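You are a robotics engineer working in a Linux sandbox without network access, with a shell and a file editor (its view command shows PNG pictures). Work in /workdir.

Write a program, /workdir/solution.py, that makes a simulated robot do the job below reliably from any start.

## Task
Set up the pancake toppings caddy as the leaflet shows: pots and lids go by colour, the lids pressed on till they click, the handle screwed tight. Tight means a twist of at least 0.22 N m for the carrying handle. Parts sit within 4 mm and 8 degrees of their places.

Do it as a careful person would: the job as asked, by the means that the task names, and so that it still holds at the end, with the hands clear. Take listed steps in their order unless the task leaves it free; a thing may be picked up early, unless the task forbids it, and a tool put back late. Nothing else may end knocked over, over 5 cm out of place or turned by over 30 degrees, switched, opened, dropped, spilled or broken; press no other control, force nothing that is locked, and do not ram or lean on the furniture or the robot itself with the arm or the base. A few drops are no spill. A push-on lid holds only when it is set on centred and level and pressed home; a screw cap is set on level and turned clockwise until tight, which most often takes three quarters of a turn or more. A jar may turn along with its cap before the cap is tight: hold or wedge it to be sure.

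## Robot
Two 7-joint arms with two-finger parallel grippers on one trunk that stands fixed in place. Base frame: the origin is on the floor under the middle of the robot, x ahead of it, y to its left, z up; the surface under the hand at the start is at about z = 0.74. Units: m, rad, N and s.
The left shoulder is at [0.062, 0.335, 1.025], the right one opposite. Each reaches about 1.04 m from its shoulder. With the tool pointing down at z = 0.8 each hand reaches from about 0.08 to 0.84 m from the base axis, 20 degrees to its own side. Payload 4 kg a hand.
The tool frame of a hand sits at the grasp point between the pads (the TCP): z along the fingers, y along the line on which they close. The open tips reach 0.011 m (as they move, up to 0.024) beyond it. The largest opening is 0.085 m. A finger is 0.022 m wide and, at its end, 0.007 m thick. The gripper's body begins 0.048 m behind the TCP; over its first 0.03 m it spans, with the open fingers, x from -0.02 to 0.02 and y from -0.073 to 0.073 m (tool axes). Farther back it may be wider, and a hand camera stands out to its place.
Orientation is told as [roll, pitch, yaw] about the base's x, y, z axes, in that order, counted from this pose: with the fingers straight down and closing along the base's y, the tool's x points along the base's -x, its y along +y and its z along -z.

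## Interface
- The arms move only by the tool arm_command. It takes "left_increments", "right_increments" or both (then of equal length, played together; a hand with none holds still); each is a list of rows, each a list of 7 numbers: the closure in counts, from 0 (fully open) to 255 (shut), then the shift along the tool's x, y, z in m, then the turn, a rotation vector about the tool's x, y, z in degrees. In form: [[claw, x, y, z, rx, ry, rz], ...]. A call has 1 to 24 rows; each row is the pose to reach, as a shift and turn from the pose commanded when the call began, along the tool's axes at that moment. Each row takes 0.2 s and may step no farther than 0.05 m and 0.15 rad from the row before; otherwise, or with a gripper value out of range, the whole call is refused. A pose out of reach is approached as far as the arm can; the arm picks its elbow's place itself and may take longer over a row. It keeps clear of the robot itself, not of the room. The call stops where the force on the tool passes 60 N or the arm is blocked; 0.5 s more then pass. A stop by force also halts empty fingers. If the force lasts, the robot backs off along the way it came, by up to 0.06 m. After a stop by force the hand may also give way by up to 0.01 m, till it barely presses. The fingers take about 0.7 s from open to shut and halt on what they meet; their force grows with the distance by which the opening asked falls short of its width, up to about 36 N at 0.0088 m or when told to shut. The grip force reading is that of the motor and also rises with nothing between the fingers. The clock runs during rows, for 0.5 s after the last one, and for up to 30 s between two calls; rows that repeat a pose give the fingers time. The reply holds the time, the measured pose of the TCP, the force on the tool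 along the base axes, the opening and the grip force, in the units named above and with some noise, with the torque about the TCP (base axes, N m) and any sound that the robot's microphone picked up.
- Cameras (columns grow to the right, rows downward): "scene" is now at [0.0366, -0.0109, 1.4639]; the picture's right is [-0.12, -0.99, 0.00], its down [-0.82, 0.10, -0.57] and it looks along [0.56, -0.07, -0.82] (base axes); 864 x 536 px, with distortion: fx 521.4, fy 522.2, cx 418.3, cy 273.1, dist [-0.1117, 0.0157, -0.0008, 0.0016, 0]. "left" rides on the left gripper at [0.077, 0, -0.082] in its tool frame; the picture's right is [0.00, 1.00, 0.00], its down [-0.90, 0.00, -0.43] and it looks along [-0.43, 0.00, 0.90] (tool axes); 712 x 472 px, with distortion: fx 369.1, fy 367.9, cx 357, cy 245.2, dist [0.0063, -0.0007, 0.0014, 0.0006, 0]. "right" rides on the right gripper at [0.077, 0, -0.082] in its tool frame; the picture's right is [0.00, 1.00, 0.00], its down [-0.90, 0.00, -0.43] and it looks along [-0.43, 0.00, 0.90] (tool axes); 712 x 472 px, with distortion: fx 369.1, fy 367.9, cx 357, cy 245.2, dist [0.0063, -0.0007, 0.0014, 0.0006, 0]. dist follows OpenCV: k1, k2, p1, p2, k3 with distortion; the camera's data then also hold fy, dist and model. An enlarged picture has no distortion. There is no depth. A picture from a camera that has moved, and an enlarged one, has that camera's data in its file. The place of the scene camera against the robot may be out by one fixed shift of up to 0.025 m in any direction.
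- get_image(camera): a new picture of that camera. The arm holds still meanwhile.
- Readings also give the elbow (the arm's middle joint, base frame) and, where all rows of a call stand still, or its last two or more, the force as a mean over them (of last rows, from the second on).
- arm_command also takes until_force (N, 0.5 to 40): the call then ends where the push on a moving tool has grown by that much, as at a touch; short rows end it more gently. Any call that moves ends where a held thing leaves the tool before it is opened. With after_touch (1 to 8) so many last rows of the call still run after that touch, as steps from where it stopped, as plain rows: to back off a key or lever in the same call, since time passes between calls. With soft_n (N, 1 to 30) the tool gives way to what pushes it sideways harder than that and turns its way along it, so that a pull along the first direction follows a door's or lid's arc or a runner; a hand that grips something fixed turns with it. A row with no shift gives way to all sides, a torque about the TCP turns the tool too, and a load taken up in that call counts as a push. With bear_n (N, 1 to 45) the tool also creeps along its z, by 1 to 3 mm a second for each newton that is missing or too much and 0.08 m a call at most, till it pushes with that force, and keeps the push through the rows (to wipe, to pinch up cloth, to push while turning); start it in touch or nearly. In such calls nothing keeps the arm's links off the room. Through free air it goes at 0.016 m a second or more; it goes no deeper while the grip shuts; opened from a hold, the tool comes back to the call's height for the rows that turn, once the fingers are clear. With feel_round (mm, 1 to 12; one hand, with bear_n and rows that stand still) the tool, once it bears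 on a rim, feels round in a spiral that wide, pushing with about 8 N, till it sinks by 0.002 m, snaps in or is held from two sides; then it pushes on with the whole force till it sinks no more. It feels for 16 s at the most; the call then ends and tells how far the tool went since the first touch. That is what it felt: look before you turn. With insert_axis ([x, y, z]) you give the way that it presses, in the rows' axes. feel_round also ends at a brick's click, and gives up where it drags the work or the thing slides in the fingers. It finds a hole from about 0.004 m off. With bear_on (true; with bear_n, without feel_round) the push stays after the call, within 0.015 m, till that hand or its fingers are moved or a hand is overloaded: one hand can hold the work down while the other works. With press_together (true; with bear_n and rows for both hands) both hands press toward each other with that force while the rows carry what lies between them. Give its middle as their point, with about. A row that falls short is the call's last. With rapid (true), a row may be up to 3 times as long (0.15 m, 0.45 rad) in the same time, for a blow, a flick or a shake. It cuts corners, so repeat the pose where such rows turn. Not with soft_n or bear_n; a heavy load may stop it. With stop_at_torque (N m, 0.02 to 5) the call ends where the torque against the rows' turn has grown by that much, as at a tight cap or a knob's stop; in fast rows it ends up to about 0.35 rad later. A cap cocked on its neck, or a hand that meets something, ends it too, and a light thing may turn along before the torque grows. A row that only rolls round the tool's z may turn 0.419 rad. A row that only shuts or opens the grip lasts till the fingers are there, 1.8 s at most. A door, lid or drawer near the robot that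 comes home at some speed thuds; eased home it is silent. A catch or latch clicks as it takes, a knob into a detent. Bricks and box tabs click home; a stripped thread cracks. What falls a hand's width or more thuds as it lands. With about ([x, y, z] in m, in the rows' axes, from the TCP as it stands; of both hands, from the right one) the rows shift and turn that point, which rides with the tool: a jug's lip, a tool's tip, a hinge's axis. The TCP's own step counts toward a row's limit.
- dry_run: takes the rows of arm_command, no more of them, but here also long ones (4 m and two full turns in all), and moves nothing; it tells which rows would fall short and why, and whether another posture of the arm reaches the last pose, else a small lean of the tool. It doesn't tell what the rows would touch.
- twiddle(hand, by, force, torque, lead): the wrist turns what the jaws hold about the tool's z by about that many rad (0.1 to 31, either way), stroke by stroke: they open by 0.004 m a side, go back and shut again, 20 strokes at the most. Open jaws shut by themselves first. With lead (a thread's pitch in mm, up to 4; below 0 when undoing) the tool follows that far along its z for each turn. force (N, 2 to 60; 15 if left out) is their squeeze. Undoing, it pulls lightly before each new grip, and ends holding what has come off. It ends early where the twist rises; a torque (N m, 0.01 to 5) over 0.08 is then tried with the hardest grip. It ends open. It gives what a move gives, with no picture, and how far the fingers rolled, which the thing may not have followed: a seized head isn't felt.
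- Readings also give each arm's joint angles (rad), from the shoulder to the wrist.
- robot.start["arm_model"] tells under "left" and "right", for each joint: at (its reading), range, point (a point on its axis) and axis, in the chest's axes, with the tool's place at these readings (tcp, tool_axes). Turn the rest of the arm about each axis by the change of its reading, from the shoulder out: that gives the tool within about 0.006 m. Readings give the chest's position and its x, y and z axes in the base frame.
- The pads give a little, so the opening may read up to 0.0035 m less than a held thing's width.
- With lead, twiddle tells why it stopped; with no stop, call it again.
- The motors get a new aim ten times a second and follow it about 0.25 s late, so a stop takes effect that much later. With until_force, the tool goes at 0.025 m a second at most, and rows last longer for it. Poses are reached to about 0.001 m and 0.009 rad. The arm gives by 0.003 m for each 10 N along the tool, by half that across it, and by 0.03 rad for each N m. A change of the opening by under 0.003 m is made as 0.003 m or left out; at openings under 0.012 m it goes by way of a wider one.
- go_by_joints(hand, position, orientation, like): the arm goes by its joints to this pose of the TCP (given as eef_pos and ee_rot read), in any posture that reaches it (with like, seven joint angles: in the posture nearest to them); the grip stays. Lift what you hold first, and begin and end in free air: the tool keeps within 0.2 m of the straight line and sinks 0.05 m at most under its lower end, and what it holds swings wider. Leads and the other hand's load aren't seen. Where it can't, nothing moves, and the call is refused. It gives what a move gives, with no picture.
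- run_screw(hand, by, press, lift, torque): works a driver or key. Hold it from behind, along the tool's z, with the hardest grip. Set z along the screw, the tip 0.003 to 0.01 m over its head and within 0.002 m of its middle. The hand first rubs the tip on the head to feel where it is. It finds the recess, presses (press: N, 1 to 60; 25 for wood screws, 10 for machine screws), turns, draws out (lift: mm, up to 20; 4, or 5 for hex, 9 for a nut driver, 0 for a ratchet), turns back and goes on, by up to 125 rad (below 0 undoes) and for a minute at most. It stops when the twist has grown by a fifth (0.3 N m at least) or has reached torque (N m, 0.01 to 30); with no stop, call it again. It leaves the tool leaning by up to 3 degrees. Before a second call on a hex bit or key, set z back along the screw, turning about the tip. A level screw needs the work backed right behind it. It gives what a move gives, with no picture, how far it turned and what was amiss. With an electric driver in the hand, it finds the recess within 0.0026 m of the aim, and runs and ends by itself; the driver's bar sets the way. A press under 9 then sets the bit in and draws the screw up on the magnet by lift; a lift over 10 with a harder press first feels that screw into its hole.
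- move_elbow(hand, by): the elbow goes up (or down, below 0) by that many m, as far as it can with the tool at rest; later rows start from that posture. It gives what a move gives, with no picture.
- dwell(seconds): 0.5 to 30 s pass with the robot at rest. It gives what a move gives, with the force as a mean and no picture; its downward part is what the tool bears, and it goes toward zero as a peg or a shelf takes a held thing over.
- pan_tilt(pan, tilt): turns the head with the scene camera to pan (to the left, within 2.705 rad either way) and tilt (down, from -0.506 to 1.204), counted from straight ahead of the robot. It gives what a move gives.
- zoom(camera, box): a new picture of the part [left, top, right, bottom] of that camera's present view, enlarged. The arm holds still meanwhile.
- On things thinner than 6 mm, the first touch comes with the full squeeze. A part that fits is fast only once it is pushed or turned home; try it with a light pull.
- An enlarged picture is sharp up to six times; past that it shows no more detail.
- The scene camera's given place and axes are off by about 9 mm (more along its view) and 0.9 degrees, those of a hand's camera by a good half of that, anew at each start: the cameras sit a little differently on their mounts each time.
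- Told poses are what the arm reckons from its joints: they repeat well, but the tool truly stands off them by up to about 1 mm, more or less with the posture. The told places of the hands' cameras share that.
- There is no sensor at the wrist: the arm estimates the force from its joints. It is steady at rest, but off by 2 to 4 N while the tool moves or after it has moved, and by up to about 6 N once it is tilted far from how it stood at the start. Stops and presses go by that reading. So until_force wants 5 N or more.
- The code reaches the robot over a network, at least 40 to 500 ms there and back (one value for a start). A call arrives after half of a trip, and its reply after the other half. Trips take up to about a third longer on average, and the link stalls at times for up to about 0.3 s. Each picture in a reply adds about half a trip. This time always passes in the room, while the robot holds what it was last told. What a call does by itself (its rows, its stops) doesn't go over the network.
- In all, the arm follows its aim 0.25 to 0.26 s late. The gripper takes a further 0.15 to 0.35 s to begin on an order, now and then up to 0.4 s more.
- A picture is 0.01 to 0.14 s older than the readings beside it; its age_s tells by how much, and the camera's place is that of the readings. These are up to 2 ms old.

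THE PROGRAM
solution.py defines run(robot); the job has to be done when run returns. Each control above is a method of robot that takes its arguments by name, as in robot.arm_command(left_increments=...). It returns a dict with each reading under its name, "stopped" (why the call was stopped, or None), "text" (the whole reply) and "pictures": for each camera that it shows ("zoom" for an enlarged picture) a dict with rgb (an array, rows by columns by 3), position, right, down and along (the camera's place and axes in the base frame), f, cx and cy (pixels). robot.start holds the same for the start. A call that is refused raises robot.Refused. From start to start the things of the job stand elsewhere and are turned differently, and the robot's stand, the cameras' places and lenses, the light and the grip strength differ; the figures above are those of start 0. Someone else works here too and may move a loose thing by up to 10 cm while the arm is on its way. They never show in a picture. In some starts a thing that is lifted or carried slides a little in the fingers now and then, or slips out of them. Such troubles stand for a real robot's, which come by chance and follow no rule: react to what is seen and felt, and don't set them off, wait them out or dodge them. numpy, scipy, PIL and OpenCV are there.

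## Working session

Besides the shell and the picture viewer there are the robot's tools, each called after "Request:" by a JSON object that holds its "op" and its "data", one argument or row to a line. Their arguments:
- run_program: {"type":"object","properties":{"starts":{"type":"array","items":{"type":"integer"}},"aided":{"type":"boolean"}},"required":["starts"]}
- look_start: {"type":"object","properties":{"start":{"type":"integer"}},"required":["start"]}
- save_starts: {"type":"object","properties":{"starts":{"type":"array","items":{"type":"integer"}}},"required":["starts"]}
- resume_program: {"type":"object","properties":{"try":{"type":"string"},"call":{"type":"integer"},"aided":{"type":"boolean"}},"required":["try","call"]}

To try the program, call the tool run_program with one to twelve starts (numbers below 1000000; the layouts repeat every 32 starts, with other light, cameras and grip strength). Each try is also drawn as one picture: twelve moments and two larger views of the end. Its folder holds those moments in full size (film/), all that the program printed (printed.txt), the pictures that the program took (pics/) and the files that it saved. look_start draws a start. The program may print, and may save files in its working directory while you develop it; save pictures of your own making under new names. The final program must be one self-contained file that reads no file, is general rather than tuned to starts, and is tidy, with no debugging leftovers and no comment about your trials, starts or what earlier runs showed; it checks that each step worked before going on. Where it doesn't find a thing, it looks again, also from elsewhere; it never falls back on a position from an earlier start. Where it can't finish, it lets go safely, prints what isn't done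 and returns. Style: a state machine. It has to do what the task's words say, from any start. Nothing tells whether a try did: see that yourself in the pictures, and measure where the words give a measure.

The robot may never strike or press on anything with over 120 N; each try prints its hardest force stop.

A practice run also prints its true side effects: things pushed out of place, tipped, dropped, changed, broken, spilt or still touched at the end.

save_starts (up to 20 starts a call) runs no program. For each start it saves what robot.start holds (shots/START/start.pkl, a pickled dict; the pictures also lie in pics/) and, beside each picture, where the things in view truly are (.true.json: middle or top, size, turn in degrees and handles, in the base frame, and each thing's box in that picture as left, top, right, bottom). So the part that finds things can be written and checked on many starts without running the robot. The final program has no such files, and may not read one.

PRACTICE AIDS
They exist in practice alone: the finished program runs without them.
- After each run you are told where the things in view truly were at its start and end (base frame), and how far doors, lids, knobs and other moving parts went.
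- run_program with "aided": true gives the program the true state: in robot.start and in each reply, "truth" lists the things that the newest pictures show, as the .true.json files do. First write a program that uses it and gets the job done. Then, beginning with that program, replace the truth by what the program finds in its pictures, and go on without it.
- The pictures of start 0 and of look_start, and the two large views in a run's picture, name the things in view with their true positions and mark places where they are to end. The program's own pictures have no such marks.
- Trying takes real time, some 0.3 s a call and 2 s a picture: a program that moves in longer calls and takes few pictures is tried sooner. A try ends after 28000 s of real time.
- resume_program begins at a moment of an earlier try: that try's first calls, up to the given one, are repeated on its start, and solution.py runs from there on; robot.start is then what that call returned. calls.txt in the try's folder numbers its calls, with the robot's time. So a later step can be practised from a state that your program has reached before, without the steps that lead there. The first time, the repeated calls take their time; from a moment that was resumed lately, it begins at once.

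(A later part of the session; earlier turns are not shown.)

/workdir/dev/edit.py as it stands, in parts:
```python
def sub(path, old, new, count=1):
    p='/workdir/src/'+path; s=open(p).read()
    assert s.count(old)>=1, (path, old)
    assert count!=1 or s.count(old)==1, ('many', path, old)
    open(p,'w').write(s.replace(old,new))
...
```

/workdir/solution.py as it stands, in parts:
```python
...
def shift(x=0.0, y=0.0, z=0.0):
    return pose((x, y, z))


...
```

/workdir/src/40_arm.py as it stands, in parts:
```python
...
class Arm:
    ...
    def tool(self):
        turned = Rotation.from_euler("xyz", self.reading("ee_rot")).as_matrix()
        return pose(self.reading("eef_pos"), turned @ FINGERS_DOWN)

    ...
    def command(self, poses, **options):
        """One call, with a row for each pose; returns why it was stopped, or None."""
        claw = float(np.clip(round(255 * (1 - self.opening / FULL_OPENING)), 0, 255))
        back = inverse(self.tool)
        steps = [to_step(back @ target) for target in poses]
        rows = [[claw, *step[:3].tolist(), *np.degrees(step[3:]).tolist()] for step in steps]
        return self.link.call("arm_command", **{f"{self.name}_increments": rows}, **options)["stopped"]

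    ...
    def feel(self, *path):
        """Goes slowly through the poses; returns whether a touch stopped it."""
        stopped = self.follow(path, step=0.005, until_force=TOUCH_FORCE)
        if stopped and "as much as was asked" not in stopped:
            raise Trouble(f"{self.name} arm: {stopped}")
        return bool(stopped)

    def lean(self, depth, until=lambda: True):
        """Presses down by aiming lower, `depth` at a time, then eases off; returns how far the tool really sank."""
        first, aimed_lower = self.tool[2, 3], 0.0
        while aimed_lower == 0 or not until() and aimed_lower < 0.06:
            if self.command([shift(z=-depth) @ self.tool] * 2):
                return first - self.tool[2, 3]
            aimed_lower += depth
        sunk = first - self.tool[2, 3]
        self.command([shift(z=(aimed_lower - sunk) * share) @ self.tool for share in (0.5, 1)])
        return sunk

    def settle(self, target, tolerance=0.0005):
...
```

```bash
cd /workdir; cat src/70_job.py
```

```text
# --------------------------------------------------------------------------------------
# The job.
# --------------------------------------------------------------------------------------

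HOVER = 0.07
SQUEEZE = 0.009
LEAD_IN = 0.004
MOVED_AT_MOST = 0.14
TIGHT_TORQUE = 0.33
THREAD_PITCH_MM = 1.25
PRESS_LIMIT = 52
SPIN_TOLERANCE = 0.075
TROUBLES_PER_PART = 10
MOST_PUSHES = 8


class State(enum.Enum):
    """Each state names the method of `Job` that works it and returns the next state."""

    CALIBRATE = "calibrate"
    SURVEY = "survey"
    CHOOSE = "choose"
    PUSH = "push"
    APPROACH = "approach"
    GRASP = "grasp"
    CARRY = "carry"
    INSERT = "insert"
    SCREW = "screw"
    PRESS = "press"
    RELEASE = "release"
    INSPECT = "inspect"
    RECOVER = "recover"
    GIVE_UP = "give_up"
    END = None


class Job:
    def __init__(self, robot):
        self.link = Link(robot)
        self.arms = [Arm(self.link, name) for name in ("left", "right")]
        self.head = Head(self.link, self.arms)
        self.table = Table()
        self.calibrated = False
        self.part = None        # the part being worked on
        self.plan = None        # its present move
        self.held = None        # its pose in the tool frame while it is in the hand
        self.taken = None       # that pose as it was when the fingers shut
        self.portrait = None
        self.lost_at = None     # where the hand was at the last trouble
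        self.troubles = Counter()
        self.pushes = 0

    def run(self):
        state = State.CALIBRATE
        while state is not State.END:
            try:
                state = getattr(self, state.value)()
            except Trouble as trouble:
                print(f"{self.part.name if self.part else state.value}: {trouble}")
                self.troubles[self.part] += 1
                if state is State.GIVE_UP:
                    break
                state = State.RECOVER if self.troubles[self.part] < TROUBLES_PER_PART else State.GIVE_UP
        missing = [part.name for part in self.table.parts if not part.done]
        print("Not done: " + ", ".join(missing) if missing else "The caddy is set up.")

    # ---- States ----

    def calibrate(self):
        """Learns how each camera really sits on its mount, from things on the table."""
        table = self.table
        for arm in self.arms:
            arm.unfold()
        self.head.face(0)
        wide = self.head.look()
        for thing in table.search_order:
            table.put_best(thing, wide)
        seen, measured = {thing: thing.where for thing in table.landmarks()}, []
        if not seen:
            raise Trouble("nothing is in sight")
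        for arm in self.arms:
            target = min(seen, key=lambda part: length(part.middle[:2] - (0.5, 0.28 * arm.side)) - part.model.radius)
            views = self.views_of(arm, target.middle, (0.34, 0.32, 0.29, 0.27, 0.26), margin=0.06)
            measured += calibrate_hand(arm, views, table)
        calibrate_head(wide, table, {thing: seen[thing] for thing in measured})
        for guess in set(table.search_order) - set(measured):
            guess.place = None
        self.calibrated = True
        return State.SURVEY

    def survey(self):
        """Finds everything that is not in the caddy yet."""
        self.park()
        wide = self.head.look()
        for thing in map(self.table.marker, self.table.search_order):
            if self.is_doubtful(thing):
                known = thing.place and thing is not self.part
            else:
                known = thing.place and thing.model.radius > 0.065 and self.table.confirm(thing, [wide], 0.04)
            if not known:
                self.locate(thing, wide)
        return State.CHOOSE

    def choose(self):
        """Takes up the easiest part of the leaflet's next step."""
        table = self.table
        waiting = [part for part in table.parts if not part.done]
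        if not waiting:
            return State.INSPECT
        self.part = waiting[0]
        self.review()
        step = sorted((part for part in waiting if part.step == waiting[0].step), key=lambda part: part.middle[0])
        plans = ((part, plan_transfer(table, self.arms, part)) for part in step)
        self.part, self.plan = next(((part, plan) for part, plan in plans if plan), (self.part, None))
        return State.APPROACH if self.plan else State.PUSH

    def push(self):
        """Slides a part that no grip can take over the table with the shut fingers."""
        table, part = self.table, self.part
        self.pushes += 1
        if self.pushes > MOST_PUSHES or part.holder or not (plan := plan_push(table, self.arms, part)):
            raise Trouble("no grip gets it to its place")
        arm, tool, push = plan
        on_part, arm.opening = inverse(part.where) @ tool, 0.0
        self.go(arm, arm.in_reach(shift(z=0.05) @ tool))
        if not table.confirm(part, [arm.look()]) and table.is_gone(part, [arm.view], 0.008):
            raise Trouble("it is not where it was")
        press = shift(z=-0.005 * (part.model in FLAT))
        arm.feel(shift(z=0.02) @ part.where @ on_part, press @ part.where @ on_part)
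        arm.follow([press @ arm.tool, shift(*push) @ press @ arm.tool], step=0.007, until_force=16)
        arm.rise(0.05, draw=0.008)
        part.place, self.lost_at = None, place_of(arm.tool)
        return State.SURVEY

    def approach(self):
        """Hovers over the part and measures it; plans anew if it is not where it was thought to be."""
        table, part = self.table, self.part
        for _ in range(4):
            if part.tumbled:
                self.sight(self.plan.arm, part)
                self.replan()
            arm, grip, holder, planned = self.plan.arm, self.plan.grip, self.plan.goal.holder, part.where
            if holder and table.marker(holder) is not table.deck:
                self.sight(arm, holder)
            arm.opening = grip.width + grip.slack
            self.go(arm, arm.in_reach(shift(z=HOVER) @ self.grip_pose()))
            self.measure(table.marker(part), [arm.look()])
            if apart(part.where, planned) < 0.008 and room_for(arm, grip, self.grip_pose(), table.solids(part)) > 0.001:
                return State.GRASP
            self.replan()
        raise Trouble("it does not stay in one place")

    def grasp(self):
        table, part, arm, grip = self.table, self.part, self.plan.arm, self.plan.grip
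        tool, marker, from_above = self.grip_pose(), table.marker(part), arm.view
        arm.move([arm.in_reach(shift(z=HOVER - 0.01) @ tool)])
        if arm.feel(arm.in_reach(shift(z=0.03) @ tool), tool):
            raise Trouble("the fingers touched something on the way down")
        arm.settle(tool)
        if marker.model is not SPOON:
            if not table.confirm(marker, [arm.look()], 0.004) and table.is_gone(marker, [arm.view], 0.004):
                raise Trouble("it is no longer between the fingers")
            table.confirm(marker, [from_above, arm.view], 0.002)
        arm.set_opening(grip.width - SQUEEZE)
        if not arm.grips(grip.width):
            part.place = None
            raise Trouble(f"the fingers shut to {arm.gap * 1000:.0f} mm")
        # The pads centre the part and square it up; only its place along them is taken from the pictures.
        along, _, depth = place_of(inverse(arm.tool) @ self.grip_pose())
        self.held = self.taken = shift(along, 0, depth) @ inverse(grip.tool)
        self.portrait = Portrait(arm.look_at_hand(), part.model.at(self.held))
        arm.rise(part.entry if part.holder else 0.025)
        return State.CARRY

    def carry(self):
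        """Brings the part over its goal and lines it up there."""
        part, arm, goal = self.part, self.plan.arm, self.plan.goal
        part.place = None
        self.go(arm, self.goal_pose(self.entry()))
        for _ in range(3):
            aim = self.goal_pose(self.entry())
            self.measure_hold()
            if goal.holder:
                self.measure_holder(arm.view.behind(part.model.at(arm.tool @ self.held)))
            self.go(arm, self.goal_pose(self.entry()))
            if apart(aim, self.goal_pose(self.entry())) < 0.002:
                break
        arm.settle(self.goal_pose(self.entry()))
        return State.INSERT

    def insert(self):
        """Lowers the part by feel; the height at which it stops tells whether it went in."""
        part, arm, seated = self.part, self.plan.arm, self.plan.goal.holder is not None
        self.link.heard = ""
        for feeling_round in (True, True, False):
            if not arm.feel(shift(z=-self.height() - 0.014) @ arm.tool):
                raise Trouble("it met nothing at its place")
            sunk = arm.lean(0.006 if seated else 0.004)
            if self.plan.final and part.model in LIDS.values() and "snap" in self.link.heard:
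                return State.PRESS
            if self.height() > part.play:
                self.measure_hold()
            self.check_hold()
            if self.height() < (0.003 if sunk > 0.005 else part.play if seated else 0.012):
                if self.plan.final and part.model is HANDLE:
                    return State.SCREW
                return State.PRESS if self.plan.final and part.model in LIDS.values() else State.RELEASE
            if seated and sunk < 0.005 and feeling_round:
                arm.command([arm.tool] * 2, bear_n=8, feel_round=3, insert_axis=(-arm.tool[2, :3]).tolist())
        raise Trouble(f"it stopped {self.height() * 1000:.0f} mm above its place")

    def screw(self):
        """Turns the handle down the post till the twist reaches the tight torque."""
        arm, turned = self.plan.arm, 0.0
        self.square_up()
        self.part.place, self.held = self.plan.goal, None
        for _ in range(4):
            reply = self.link.call("twiddle", hand=arm.name, by=25, force=20, torque=TIGHT_TORQUE, lead=THREAD_PITCH_MM)
            turned += reply["fingers rolled"]
            if "torque asked for" in (reply["stopped"] or ""):
                if turned > 2 * np.pi:
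                    self.part.done = True
                    return State.RELEASE
                self.link.call("twiddle", hand=arm.name, by=-turned - np.pi, force=40, lead=-THREAD_PITCH_MM)
                raise Trouble("it is cocked on the thread")
        raise Trouble("it does not get tight")

    def press(self):
        """Presses the lid harder and harder till it clicks, unless it has clicked on the way down."""
        arm = self.plan.arm
        if "snap" not in self.link.heard:
            self.square_up()
            arm.lean(0.004, until=lambda: "snap" in self.link.heard or arm.reading("ft_force")[2] > PRESS_LIMIT)
        if "snap" not in self.link.heard:
            raise Trouble("it did not click")
        self.part.place, self.part.done, self.held = self.plan.goal, True, None
        return State.RELEASE

    def release(self):
        """Lets go and rises; the parts that can sit askew are looked at as well."""
        part = self.part
        part.place = self.plan.goal
        self.let_go()
        if part.model is SPOON and part.holder:
            self.check_spoon()
        elif self.plan.final and part.model in (ICE_PACK, DECK):
            self.check_seat()
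        part.done = self.plan.final
        return State.CHOOSE

    def inspect(self):
        """With the hands clear, looks once more at what shows of the caddy; a hand gives a second opinion."""
        table = self.table
        self.part = self.plan = None
        self.park()
        self.head.look()
        zoomed = self.head.zoom(table.deck.middle + (0, 0, 0.03), 0.15)
        self.measure(table.deck, [zoomed])
        for part in table.parts:
            if part.model in (HANDLE, SPOON, *LIDS.values()) and not table.stays(part, [zoomed]):
                top = moved(part.where, (0, 0, part.model.points[:, 2].max()))
                views = self.views_of(self.arms[int(top[1] < 0)], top, (0.2, 0.2))
                self.measure(table.deck, views)
                if table.is_gone(part, views, 0.003):
                    self.part, self.lost_at, part.done, part.place = part, top, False, None
                    raise Trouble("it is no longer in its place")
        self.park()
        return State.END

    def recover(self):
        """Gets clear after a trouble; goes on with the part if it is still well held, else looks for it."""
        if not self.calibrated:
            return State.CALIBRATE
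        if not self.plan:
            return State.SURVEY
        part, arm = self.part, self.plan.arm
        self.lost_at = place_of(arm.tool)
        part.shun(self.plan.grip)
        if self.held is not None:
            part.place, anew = None, self.troubles[part] % 2 == 0
            with contextlib.suppress(Trouble):
                self.check_hold()
                arm.rise(np.clip(self.entry() - self.height(), 0.01, 0.08))
                if arm.is_contorted():
                    self.travel(arm, arm.home)
                    arm.unfold()
                if not (anew and part.model is SPOON):
                    self.replan(set_down=anew)
                    return State.CARRY
        self.clear_hand()
        self.plan = None
        return State.SURVEY

    def give_up(self):
        """Lays down what is in the hand and gets the hands clear."""
        if self.plan:
            self.clear_hand()
        self.park()
        return State.END

    # ---- The present move ----

    def replan(self, set_down=False):
        held = None if self.held is None else (self.plan.arm, self.plan.grip._replace(tool=inverse(self.held)))
        plan = plan_transfer(self.table, self.arms, self.part, held, set_down)
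        if not plan:
            raise Trouble("no grip gets it to its place")
        self.plan = plan

    def entry(self):
        return self.part.entry if self.plan.goal.holder else 0.02

    def grip_pose(self):
        return self.part.where @ self.plan.way @ self.plan.grip.tool

    def goal_pose(self, height):
        """The tool's pose with the held part that high above its goal."""
        return shift(z=height) @ self.plan.goal.where @ inverse(self.held)

    def height(self):
        return (self.plan.arm.tool @ self.held - self.plan.goal.where)[2, 3]

    def check_hold(self):
        if not self.plan.arm.grips(self.plan.grip.width):
            raise Trouble("it slipped out of the fingers")

    def measure_hold(self):
        """Follows the part if it has slid or swung between the pads; a spoon shows too little of itself for that."""
        self.check_hold()
        view, model = self.plan.arm.look_at_hand(), self.part.model
        slide = None if model is SPOON else self.portrait.follow(view, spins=model is DECK)
        if slide is not None:
            self.held = slide @ self.held

    def square_up(self):
        """If the part has slid in the fingers, takes it anew where it stands on its seat's lead-in."""
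        arm, width = self.plan.arm, self.plan.grip.width
        if self.held is not self.taken:
            arm.set_opening(width + 0.008)
            self.held = self.taken
            arm.move([self.goal_pose(LEAD_IN)], step=0.005, angle_step=0.05)
            arm.set_opening(width - SQUEEZE)
            self.check_hold()

    def let_go(self):
        arm, grip = self.plan.arm, self.plan.grip
        arm.set_opening(max(arm.gap, grip.width + grip.slack))
        self.held = None
        arm.rise(HOVER - 0.012, draw=0.012)

    def clear_hand(self):
        """Lays whatever still hangs in the fingers on bare table, opens them and rises."""
        arm = self.plan.arm
        if self.held is not None and arm.gap > arm.opening + 0.002:
            self.held = shift(z=0.05) @ self.held
            tools = [pose(spot + (0, 0, 0.2), arm.tool[:3, :3]) for spot in self.table.free_spots(self.part)]
            with contextlib.suppress(Trouble):
                tools.sort(key=lambda tool: arm.strain(tool) + 3 * apart(tool, arm.tool))
                self.go(arm, tools[0] if tools else arm.tool)
            arm.feel(shift(z=TABLE + 0.01 - moved(arm.tool, arm.hand.skin)[:, 2].min()) @ arm.tool)
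            self.lost_at = place_of(arm.tool)
        if self.held is not None or arm.tool[2, 3] < TABLE + 0.16:
            self.let_go()

    def check_seat(self):
        """Measures the ice pack or the deck where it was let go."""
        table, part, goal, view = self.table, self.part, self.plan.goal, self.plan.arm.look()
        if part is not table.deck:
            table.confirm(table.cooler, [view], 0.004)
        fit = table.fit(part, [view], goal.where, 0.008)
        if not part.shows_in(fit):
            part.place = None
            raise Trouble("it is not in its place")
        if apart(fit.where, goal.where) > (0.01 if part is table.deck else 0.003):
            part.place = Place(table.cooler, inverse(table.cooler.where) @ fit.where)
            raise Trouble("it sits askew")
        if part is table.deck:
            table.seat_deck(fit.where)

    def check_spoon(self):
        """Measures which way the spoon faces, for it can spin between the pads."""
        table, part, goal = self.table, self.part, self.plan.goal
        views = self.views_of(self.plan.arm, moved(part.where, (0, 0, 0.1)), (0.155, 0.155))
        table.confirm(table.marker(part), views, 0.004)
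        if not table.measure_spin(part, views, 180 if self.troubles[part] else 60):
            part.place = None
            raise Trouble("it does not stand in its hole")
        if self.plan.final and abs(bearing((inverse(goal.seat) @ part.place.seat)[:, 0])) > SPIN_TOLERANCE:
            raise Trouble("it faces the wrong way")

    def measure_holder(self, view):
        """Measures what the part is to go into, past the part; by the head if the part hides too much."""
        table = self.table
        marker = table.marker(self.plan.goal.holder)
        if marker is table.rack or self.part is table.deck:
            if table.stays(marker, [view]):
                return
        elif table.confirm(marker, [view], 0.004):
            return
        carried = self.part.model.at(self.plan.arm.tool @ self.held)
        views = [view, self.head.zoom(marker.middle, marker.model.radius + 0.03).behind(carried)]
        fit = table.fit(marker, views[1:], marker.where, 0.004)
        missing = fit.in_sight > 30 and not marker.shows_in(fit)
        if missing and not table.seek(marker, views, marker.middle, MOVED_AT_MOST):
            raise Trouble(f"the {marker.name} is not where it was")

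    # ---- Moving and looking ----

    def go(self, arm, goal):
        """Moves the hand, with what it holds, by a clear way; the other hand goes home first."""
        self.park(but=arm)
        self.travel(arm, goal)

    def travel(self, arm, goal):
        hand = hand_model(round(1000 * max(arm.gap, arm.opening))).skin
        change = to_step(inverse(arm.tool) @ goal)
        if length(change[:3]) < 0.012 and length(change[3:]) < 0.12:
            arm.move([goal])
        elif self.held is not None and arm is self.plan.arm:
            arm.move(route(arm, goal, hand, moved(self.held, self.part.model.skin), self.table.solids()), step=0.03)
        else:
            arm.move(route(arm, goal, hand, np.zeros((0, 3)), self.table.solids()))

    def park(self, but=None):
        for arm in self.arms:
            if arm is not but and apart(arm.tool, arm.home) > 0.03:
                self.travel(arm, arm.home)
            if arm is not but and arm.is_contorted():
                arm.unfold()

    def views_of(self, arm, point, distances, margin=0.025, slant=0.0):
        """Pictures of a point by the hand's camera, from as many sides as there are distances."""
        views, used = [], []
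        for distance in distances:
            tools = (tool for farther in (0, 0.04, 0.09)
                     for tool in viewpoints(arm, point, distance + farther, slant, used, self.table.solids(), margin))
            tool = next(tools, None)
            if tool is None:
                raise Trouble(f"the {arm.name} hand finds no place to look from")
            self.go(arm, tool)
            used.append(tool)
            views.append(arm.look())
        return views

    def measure(self, thing, views):
        """Measures the thing in the views; searches them if someone has moved it."""
        table = self.table
        if not table.confirm(thing, views, min(thing.model.radius / 4, 0.02)):
            if thing.tumbled or not table.seek(thing, views, thing.middle, MOVED_AT_MOST):
                raise Trouble(f"the {thing.name} is not where it was")

    def sight(self, arm, thing):
        """Measures the thing closely, from two sides; from three if it has tumbled."""
        distances = [0.15 + 0.7 * thing.model.radius] * (2 + thing.tumbled)
        views = self.views_of(arm, thing.middle, distances, slant=0.25 * thing.tumbled)
        if not (thing.tumbled and self.table.examine(thing, views, thing.middle, 0.06)):
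            self.measure(self.table.marker(thing), views)

    def is_doubtful(self, thing):
        """A part that has given trouble may have fallen over, so only a hand's pictures count for it."""
        return thing in self.table.parts and not thing.done and self.troubles[thing] > 0

    def locate(self, thing, wide):
        """Searches the whole table: in the head's picture, then with the hands' cameras."""
        table, doubtful = self.table, self.is_doubtful(thing)
        if not thing.holder:
            thing.place = None
        fits = table.candidates(thing, [wide])[:3]
        spots = [moved(fit.where, thing.model.middle) for fit in fits]
        for spot in [] if doubtful else spots:
            zoomed = self.head.zoom(spot, thing.model.radius + 0.04)
            if table.seek(thing, [zoomed], spot, max(0.04, thing.model.radius / 2)):
                return
        spots += [(x, y) for x in (0.45, 0.75) for y in (0.3, 0.05, -0.2, -0.45)]
        if doubtful and self.lost_at is not None and not (fits and fits[0].support > 0.85):
            spots = sorted([self.lost_at] + spots, key=lambda spot: length(spot[:2] - self.lost_at[:2]))
        relief = Relief(table.solids(thing))
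        for (x, y, *_), wary in [(spot, True) for spot in spots] + [(spot, False) for spot in spots[:3]]:
            arm, spot = self.arms[int(y < 0)], np.r_[x, y, relief.under(np.array([(x, y)]), 15) + 0.01]
            with contextlib.suppress(Trouble):
                views = self.views_of(arm, spot, (0.28, 0.28, 0.28), margin=0.06, slant=0.25)
                if doubtful and table.examine(thing, views, spot, 0.2, wary) or table.seek(thing, views, spot, 0.2):
                    return self.sight(arm, thing)
        raise Trouble(f"the {thing.name} is nowhere to be seen")

    def review(self):
        """Glances over the table and follows the loose things that someone has moved."""
        table, wide = self.table, self.head.look()
        for thing in table.search_order:
            followed = thing.place and not thing.tumbled and table.marker(thing) is thing
            if followed and table.is_gone(thing, [wide], 0.008):
                zoomed = self.head.zoom(thing.middle, MOVED_AT_MOST + thing.model.radius)
                table.seek(thing, [zoomed], thing.middle, MOVED_AT_MOST)


def run(robot):
    Job(robot).run()
```

```bash
cd /workdir; cat src/50_things.py
```

```text
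# --------------------------------------------------------------------------------------
# The things on the table: where they are, how they are held and where they belong.
# --------------------------------------------------------------------------------------

# `tool` is the tool's pose on the part; `slack` is how much wider the fingers open to get there.
# Only a `final` grip may put the part in its seat or take it out of a holder.
Grip = namedtuple("Grip", "tool width slack cost final")

DECK_HEIGHT = 0.0445
POT_HEIGHT = 0.031
FLOOR_HEIGHT = 0.014
UPRIGHT = np.eye(4)


def tipped(model, degrees):
    """The model's pose when it is tipped over that far and touches the floor, with its middle over the origin."""
    rotation = turn("z", np.pi / 2) @ turn("x", np.radians(degrees))
    x, y, _ = moved(rotation, model.middle)
    return shift(-x, -y, -moved(rotation, model.points)[:, 2].min()) @ rotation


def attitudes(model, step, most=180, spins=(UPRIGHT,)):
    """Poses on the floor for all ways of leaning up to `most` degrees, about `step` degrees apart."""
    return [heading @ tipped(model, tilt) @ spin for tilt in range(0, most + 1, step)
            for heading in turns(360 / max(round(360 / step * np.sin(np.radians(tilt))), 1)) for spin in spins]


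def grips_from_above(width, floor, pitches, yaws=(0,), offsets=(0,), slacks=(0.012,), rolls=(0,), final_pitch=30):
    """Grips whose lowest finger tip ends at the height `floor`, at `offsets` along the pads from the part's middle."""
    grips = []
    for pitch, yaw, offset, slack, roll in itertools.product(
            np.radians(pitches), np.radians(yaws), offsets, slacks, np.radians(rolls)):
        height = floor + FINGER_HALF_WIDTH * abs(np.sin(pitch)) + width / 2 * abs(np.sin(roll))
        tips = level((0, 0, height), yaw) @ turn("x", roll) @ tool_pose((offset, 0, 0), 0, pitch)
        grips.append(Grip(tips @ shift(z=-finger_reach(width)), width, slack, 100 * max(0.012 - slack, 0),
                          abs(pitch) <= np.radians(final_pitch) and not roll))
    return grips


def grips_aslant(width, height, pitches, beyond=0.007, yaws=(0,), cost=0.0):
    """Grips pitched to either side of a part's axis, whose finger tips pass the axis at that height by `beyond`."""
    return [Grip(tool_pose((0, 0, height), yaw, side * pitch) @ shift(z=beyond - finger_reach(width)),
                 width, 0.012, cost, False)
            for yaw, pitch, side in itertools.product(np.radians(yaws), np.radians(pitches), (1, -1))]


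class Place(namedtuple("Place", "holder seat")):
    """A pose on the holder, or in the base frame if there is none."""

    @property
    def where(self):
        return self.holder.where @ self.seat if self.holder else self.seat


class Thing:
    """It is searched for on the table in the `sought` poses; `enough` is the support at which it counts as seen."""

    def __init__(self, name, model, sought=(UPRIGHT,), enough=0.6):
        self.name, self.model, self.sought, self.enough = name, model, sought, enough
        self.place = None

    @property
    def where(self):
        return self.place.where if self.place else None

    @property
    def holder(self):
        return self.place.holder if self.place else None

    @property
    def middle(self):
        return moved(self.where, self.model.middle)

    @property
    def tumbled(self):
        """Whether it neither stands on the table nor sits in a holder."""
        return not self.holder and (tilt_of(self.where) > 0.05 or abs(self.where[2, 3] - TABLE) > 0.002)

    def shows_in(self, fit):
        return fit.support >= self.enough and fit.matched >= 15

    def stances(self):
        """The poses at the origin of the table in which it is searched for."""
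        return [shift(z=TABLE) @ turned @ rest for rest in self.sought
                for turned in turns(10)[:36 if tilt_of(rest) else int(np.ceil(36 / len(self.model.alike)))]]


class Part(Thing):
    """A thing that goes into one of its `seats` on the cooler, at that `step` of the leaflet.

    It is free when `entry` above the seat, and has gone in when it stops less than `play` above it.
    It may be set down on the table in its `rests`; after a fall it may lie in any of its `falls`.
    """

    def __init__(self, step, name, model, grips, seats, entry, play, falls, rests=(UPRIGHT,), **looks):
        super().__init__(name, model, **looks)
        self.step, self.grips, self.seats, self.entry, self.play = step, grips, seats, entry, play
        self.falls, self.rests = falls, rests
        self.done = False

    def shun(self, grip):
        """Makes a grip that has given trouble less likely to be chosen again."""
        self.grips = [each._replace(cost=each.cost + 0.5) if each is grip else each for each in self.grips]


LEANS = (0, 12, -12, 24, -24, 36, -36)


def ice_packs():
    grips = grips_from_above(0.054, 0.004, (0, 15, -15, 30, -30, 45, -45), yaws=[90], offsets=(0.033, -0.033),
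                             slacks=(0.012, 0.006), rolls=(0, 6, -6))
    bays = [shift(x, 0, FLOOR_HEIGHT) for x in BAYS]
    return [Part(2, "ice pack", ICE_PACK, grips, bays, 0.022, 0.0028, attitudes(ICE_PACK, 24, 48, turns(15)[:12]))
            for _ in bays]


def deck():
    return Part(3, "deck", DECK, grips_from_above(0.028, 0.0155, LEANS[:5], range(0, 360, 36)),
                [shift(z=DECK_HEIGHT) @ way for way in turns(180)], 0.052, 0.0035, attitudes(DECK, 20, 20, turns(15)))


def handle():
    grips = (grips_from_above(0.036, 0.046, [0]) + grips_aslant(0.036, 0.0545, (30, 42, 55, 68, 82, 100, 118, 145))
             + grips_aslant(0.022, 0.008, (62, 82, 100, 118, 145, 175), cost=1))
    rests = (UPRIGHT, tipped(HANDLE, 82.5))
    return Part(4, "handle", HANDLE, grips, [shift(z=DECK_HEIGHT + 0.029)], 0.024, 0.0075, attitudes(HANDLE, 20), rests,
                sought=rests, enough=0.45)


def pot(colour):
    grips = (grips_from_above(0.052, 0.033, LEANS)
             + grips_aslant(0.052, 0.026, (48, 70, 90, 112, 135, 157, 178), cost=0.5))
    return Part(5, f"{colour} pot", POTS[colour], grips, [shift(*HOLES[colour], POT_HEIGHT)], 0.036, 0.008,
                attitudes(POTS[colour], 18), (UPRIGHT, tipped(POTS[colour], 90)), enough=0.5)


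def lid(colour):
    """It is righted by its rim: from its knob onto its side, then onto its edge, from where it falls flat."""
    model = LIDS[colour]
    grips = (grips_from_above(0.019, 0.0115, (*LEANS, 48, -48), final_pitch=12)
             + grips_aslant(0.0574, 0.005, (20, 45, 70, 88, 100, 122, 145, 170), cost=1))
    return Part(6, f"{colour} lid", model, grips, [shift(*HOLES[colour], POT_HEIGHT + 0.045)], 0.022, 0.006,
                attitudes(model, 18), (UPRIGHT, tipped(model, 52), tipped(model, 144.6)))


def spoons():
    """A spoon that lies is taken aslant, with the fingers' corners just off the table, and stood in a hole."""
    square = grips_from_above(0.011, 0.061, LEANS[:3], (0, 180), slacks=(0.018,))
    skew = grips_from_above(0.011, 0.061, [0], (20, -20, 160, 200), slacks=(0.018,))
    grips = square + [grip._replace(cost=1.5) for grip in skew]
    for pitch, height in ((35, 0.060), (47, 0.064), (59, 0.066), (90, 0.068), (122, 0.068)):
        beyond = (0.0042 - FINGER_HALF_WIDTH * abs(np.cos(np.radians(pitch)))) / np.sin(np.radians(pitch))
        grips += grips_aslant(0.011, height, [pitch], beyond, [90], 0.5)
    sockets = [shift(*socket, FLOOR_HEIGHT) for socket in SOCKETS.values()]
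    lying = (tipped(SPOON, 90),)
    return [Part(7, "spoon", SPOON, grips, sockets, 0.068, 0.015, attitudes(SPOON, 10), lying,
                 sought=lying, enough=0.45) for _ in sockets]


def solids_of(things):
    return [solid for thing in things for solid in thing.model.at(thing.where)]


def has_room(thing, where, solids):
    """Whether the thing could be there without lying deep within the table or the solids."""
    return clearance(moved(where, thing.model.skin) + (0, 0, 0.004), solids, 0) > -0.006


def settled(part, where):
    """A measured pose without its noise: in a rest on the table, or with a round part's x turned level."""
    middle = moved(where, part.model.middle)
    for rest in part.rests:
        resting = level((*middle[:2], TABLE), bearing(where[:, 2 if tilt_of(rest) else 0])) @ rest
        if abs(tilt_of(where) - tilt_of(rest)) < 0.14 and length(moved(resting, part.model.middle) - middle) < 0.004:
            return resting
    return where @ turn("z", np.arctan2(-where[2, 0], where[2, 1])) if part.model.round else where


class Table:
    """What is known of the things on the table."""

    def __init__(self):
        self.leaflet = Thing("leaflet", LEAFLET, enough=0.45)
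        self.cooler = Thing("cooler", COOLER, enough=0.4)
        self.rack = Thing("spoon rack", RACK, enough=0.66)
        self.parts = [*ice_packs(), deck(), handle(), *map(pot, CORNERS), *map(lid, CORNERS), *spoons()]
        self.things = [self.leaflet, self.cooler, self.rack] + self.parts
        self.deck = self.parts[2]
        loose = [self.leaflet, self.deck, self.rack, self.cooler]
        self.loose = loose + [part for step in (2, 6, 4, 5) for part in self.parts if part.step == step]
        for spoon, hole in zip(self.parts[-4:], RACK_HOLES):
            spoon.place = Place(self.rack, hole)

    @property
    def search_order(self):
        """The things that stand on the table, plain ones first so that they are not taken for the others."""
        return [thing for thing in self.loose + self.parts[-4:] if not thing.holder]

    def known(self):
        return [thing for thing in self.things if thing.place and (thing.holder or thing).place]

    def landmarks(self):
        """The things whose outlines are sharp enough to calibrate a camera by."""
        return [part for part in self.parts if part.place and part.model not in (HANDLE, SPOON)]

    def solids(self, *leave_out):
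        return solids_of(thing for thing in self.known() if thing not in leave_out) + SURROUNDINGS

    def marker(self, thing):
        """The thing to look at to learn where this one is."""
        thing = thing.holder or thing
        return self.deck if thing is self.cooler and self.deck.done else thing

    def put(self, thing, where):
        """Notes a measured pose; what the thing is fixed to goes along."""
        if thing.holder:
            thing, where = thing.holder, where @ inverse(thing.place.seat)
        thing.place = Place(None, where)

    def seat_deck(self, where):
        """From now on the cooler's frame is that of the deck, with its coloured rings."""
        self.deck.place = Place(self.cooler, shift(z=DECK_HEIGHT))
        self.put(self.deck, where)

    def vacant(self, part, holder, seats):
        taken = [other.place.seat for other in self.parts
                 if other is not part and other.model is part.model and other.holder is holder]
        return [Place(holder, seat) for seat in seats if all(apart(seat, other) > 0.01 for other in taken)]

    def holes(self, spoon):
        """Where a spoon can stand."""
        return self.vacant(spoon, self.rack, RACK_HOLES) + self.vacant(spoon, self.cooler, spoon.seats)

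    def free_spots(self, part):
        """Points of bare table for setting the part down, the roomiest first."""
        solids = self.solids(part)
        grid = [np.array([x, y, TABLE]) for x in np.arange(0.36, 0.66, 0.03) for y in np.arange(-0.36, 0.37, 0.04)
                if abs(y) + part.model.radius < 0.42]
        enough = part.model.radius + 0.06

        def room(spot):
            return nearness(np.array([spot + (0, 0, 0.007)]), solids, enough)

        spots = []
        for gap, spot in sorted(((room(spot), spot) for spot in grid),
                                key=lambda item: 0.08 * length(item[1][:2] - (0.48, 0)) - item[0]):
            if gap > part.model.radius + 0.015 and all(length(spot - other) > 0.15 for other in spots):
                spots.append(spot)
        return spots[:4]

    def fit(self, thing, views, where, spread, tilting=False):
        """Fits the thing to the views, turned and up to about `spread` from the pose; `tilting` also tilts it."""
        freedom = (spread, spread, 0.003 * tilting, 0.1 * tilting, 0.1 * tilting, spread / thing.model.radius)
        screens = self.solids(thing)
        views = [view.behind(screens) for view in views]
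        fit = Fit(thing.model, where, freedom, tumbled=tilt_of(where) > 0.5)
        return fit.vote(views, spread).refine(views, max(spread / 6, 0.002 + 0.004 * tilting))

    def confirm(self, thing, views, spread=0.008):
        """Whether the thing is about where it was; measures it anew, but for a spoon, whose ends show too poorly."""
        fit = self.fit(thing, views, thing.where, spread)
        there = thing.shows_in(fit) or thing.model.round and fit.share > 0.58 and fit.matched >= 30
        if there and thing.model is not SPOON:
            self.put(thing, fit.where)
        return there

    def stays(self, part, views):
        """Whether the part still shows within 4 mm of its place."""
        fit = self.fit(part, views, part.where, 0.006)
        return part.shows_in(fit) and apart(fit.where, part.where) < 0.004

    def is_gone(self, thing, views, spread):
        """Whether the views plainly show that the thing has left its place."""
        fit = self.fit(thing, views, thing.where, spread)
        return fit.in_sight > 20 and fit.support < 0.6 * thing.enough

    def beside(self, thing):
        """The other things' solids: all, and those that could be taken for this one by their colour."""
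        others = [other for other in self.known() if (other.holder or other) is not (thing.holder or thing)]
        return solids_of(others), solids_of(other for other in others
                                            if other is self.leaflet or other.model.colour == thing.model.colour)

    def candidates(self, thing, views, around=(0.62, 0.0), radius=0.68):
        """Fits at the likeliest places of the thing on the table, the best first."""
        solids, rivals = self.beside(thing)
        if thing.model.colour in CORNERS and self.deck.place:
            rivals += solids_of([self.deck])
        stances = [stance @ thing.place.seat if thing.holder else stance for stance in thing.stances()]
        searches = (Search(view.behind(rivals), around, radius) for view in views)
        guesses = [guess for search in searches for guess in search.best_places(thing.model.patches, stances, 5)]
        least = max(0.12, 0.55 * max(score for score, _ in guesses))
        fits = [(score, self.fit(thing, views, where, min(thing.model.radius / 4, 0.035), tilt_of(where) > 0.5))
                for score, where in guesses if score > least]
        return [fit for score, fit in sorted(fits, key=lambda item: -item[0] - 2 * item[1].support)
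                if has_room(thing, fit.where, solids)]

    def examine(self, part, views, around, radius, wary=False):
        """Searches views from several sides for a part that may lie anyhow and anywhere; True if it is found.

        A `wary` search passes over a faint spoon, for the shadow at the foot of a thing can look like one.
        """
        solids, rivals = self.beside(part)
        searches = [Search(view.behind(rivals), around, radius) for view in views]
        guesses = []
        for fall in part.falls:
            scores = np.mean([search.scores(part.model.patches, shift(z=TABLE) @ fall, 20) for search in searches], 0)
            lift, i, j = np.unravel_index(scores.argmax(), scores.shape)
            guesses.append((scores.max(), shift(*searches[0].places[i, j], TABLE + lift * Search.LAYER) @ fall))
        likely = [where for score, where in sorted(guesses, key=lambda item: -item[0])[:60] if score > 0.1]
        is_spoon = part.model is SPOON
        spins, enough = (turns(45)[:4], 0.56) if is_spoon else ([UPRIGHT], 0.45)
        seats = self.holes(part) if is_spoon else self.vacant(part, self.cooler, part.seats)

        def hole_of(fit):
            return next((hole for hole in seats if is_spoon and tilt_of(fit.where) < 0.2
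                         and length(moved(fit.where, (0, 0, 0.02))[:2] - hole.where[:2, 3]) < 0.007), None)

        def is_plausible(fit):
            return hole_of(fit) or has_room(part, fit.where, solids) and not (wary and is_spoon and fit.merit < 30)

        views = [view.behind(solids) for view in views]
        fits = [Fit(part.model, where @ spin, (0.01, 0.01, 0.01, 0.3, 0.3, 0.3), tumbled=True).refine(views, 0.008)
                for where in likely + [seat.where for seat in seats] for spin in spins]
        fits = [fit for fit in fits if fit.support >= enough and fit.matched >= 40 and is_plausible(fit)]
        if fits:
            best = max(fits, key=lambda fit: fit.merit)
            part.place = hole_of(best) or Place(None, settled(part, best.where))
            if part.holder:
                self.measure_spin(part, views, 180)
        return bool(fits)

    def measure_spin(self, spoon, views, most):
        """Finds which way a spoon faces in its hole, up to `most` degrees off; returns whether it stands there."""
        views = [view.behind(self.solids(spoon)) for view in views]
        freedom = (0.002, 0.002, 0.0003, 0.02, 0.02, 0.3)
        fit = max((Fit(SPOON, spoon.where @ turn("z", spin), freedom).refine(views, 0.003)
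                   for spin in np.radians(np.arange(-most, most + 1, 30))), key=lambda fit: fit.merit)
        spin = bearing((inverse(spoon.where) @ fit.where)[:, 0])
        spoon.place = spoon.place._replace(seat=spoon.place.seat @ turn("z", spin))
        return fit.support > 0.55

    def put_best(self, thing, view):
        """Takes the likeliest place in the view as a first guess."""
        thing.place = None
        for fit in self.candidates(thing, [view])[:1]:
            self.put(thing, fit.where)

    def seek(self, thing, views, around, radius):
        """Searches the views near a point; returns whether the thing was found."""
        fits = [fit for fit in self.candidates(thing, views, around, radius) if thing.shows_in(fit)]
        if fits:
            self.put(thing, fits[0].where)
        return bool(fits)


class Head:
    """The scene camera."""

    def __init__(self, link, arms):
        self.link, self.arms = link, arms
        picture = link.robot.start["pictures"]["scene"]
        self.camera = Camera(picture, told_frame(picture))
        self.wide = None

    def view_of(self, picture):
        return View(picture, self.camera, told_frame(picture), [solid for arm in self.arms for solid in arm.solids()])

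    def face(self, pan):
        self.link.call("pan_tilt", pan=pan, tilt=0.95)

    def look(self):
        self.wide = self.view_of(self.link.call("get_image", camera="scene")["pictures"]["scene"])
        return self.wide

    def zoom(self, point, radius):
        """An enlarged view of what lies within the radius of a point."""
        half = self.wide.size / 2 * np.clip(2.4 * radius * self.wide.scale(pose(point)) / self.wide.size[1], 0.2, 1)
        middle = np.clip(self.wide.project(point), half, self.wide.size - half)
        box = [int(edge) for edge in (*(middle - half), *(middle + half))]
        return self.view_of(self.link.call("zoom", camera="scene", box=box)["pictures"]["zoom"])


def align(camera, sightings, reach):
    """Moves the camera's mount, and the fits as far as they are free, onto the edges in each fit's views."""
    for reach in narrowing(reach):
        for fit, views in sightings:
            fit.retrace(views, reach)
        adjust([fit for fit, _ in sightings], reach, camera)


def calibrate_hand(arm, views, table):
    """Finds the camera's mount from the fingers and from the parallax of things; returns the things it measured."""
    fingers = Fit(arm.hand.fingers, np.eye(4), (0.0003, 0.0003, 0.0004, 0, 0, 0.002), np.eye(4))
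    sightings = {arm: (fingers, [view.of_carrier() for view in views])}
    align(arm.camera, sightings.values(), 0.012)
    for thing in table.landmarks():
        showing = [view for view in views if view.shows(view.project(thing.middle), 30)]
        nearest = sorted(showing, key=lambda view: length(view.project(thing.middle) - view.centre))[:1]
        for found in table.candidates(thing, nearest, thing.middle, 0.06)[:1] if len(showing) > 1 else []:
            sightings[thing] = (Fit(thing.model, found.where, (0.02, 0.02, 0.0005, 0, 0, 0.1)),
                                [view.behind(table.solids(thing)) for view in showing])
    align(arm.camera, sightings.values(), 0.008)
    measured = [thing for thing, (fit, _) in sightings.items() if thing is not arm and thing.shows_in(fit)]
    if fingers.support < 0.5 or sum(sightings[thing][0].matched for thing in measured) < 200:
        raise Trouble(f"the {arm.name} camera's pictures do not agree")
    for thing in measured:
        table.put(thing, sightings[thing][0].where)
    return measured


def calibrate_head(view, table, seen):
    """Finds the camera's mount from things that the hands have measured since the view showed them as `seen`."""
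    sightings = []
    for thing, where in seen.items():
        fit, views = Fit(thing.model, thing.where, (0.0005, 0.0005, 0, 0, 0, 0.005)), [view.behind(table.solids(thing))]
        where = min((where @ way for way in thing.model.alike), key=lambda where: length(where - thing.where))
        fit.traces = [(view, trace(view, fit.outlines, where @ inverse(fit.offset), 0.002))]
        sightings.append((fit, views))
    adjust([fit for fit, _ in sightings], 0.06, view.camera)
    align(view.camera, sightings, 0.004)
    if sum(thing.shows_in(fit) for thing, (fit, _) in zip(seen, sightings)) < 3:
        raise Trouble("the head's picture does not agree with the hands'")
```

```bash
cd /workdir; rm -rf /tmp/src_031; cp -r src /tmp/src_031; python3 - <<'EOF'
exec(open('dev/edit.py').read())
sub('src/50_things.py', 'RACK, enough=0.66)', 'RACK)')
sub('src/40_arm.py', '''        sunk = first - self.tool[2, 3]
        self.command([shift(z=(aimed_lower - sunk) * share) @ self.tool for share in (0.5, 1)])
        return sunk
''', '''        pressed, sunk = self.tool, first - self.tool[2, 3]
        self.command([shift(z=(aimed_lower - sunk) * share) @ pressed for share in (0.5, 1)])
        if self.tool[2, 3] > pressed[2, 3] + 0.003:
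            self.feel(pressed)
        return sunk
''')
EOF
diff -r src /tmp/src_031; awk 'length>120' src/*.py; dev/build.sh; tail -5 solution.py; wc -l solution.py; grep -n "open(\|pickle\|truth\|debug" solution.py
```

```text
                table.seek(thing, [zoomed], thing.middle, MOVED_AT_MOST)


def run(robot):
    Job(robot).run()
2168 solution.pyTraceback (most recent call last):
  File "<stdin>", line 2, in <module>
  File "<string>", line 2, in sub
FileNotFoundError: [Errno 2] No such file or directory: '/workdir/src/src/50_things.py'
```

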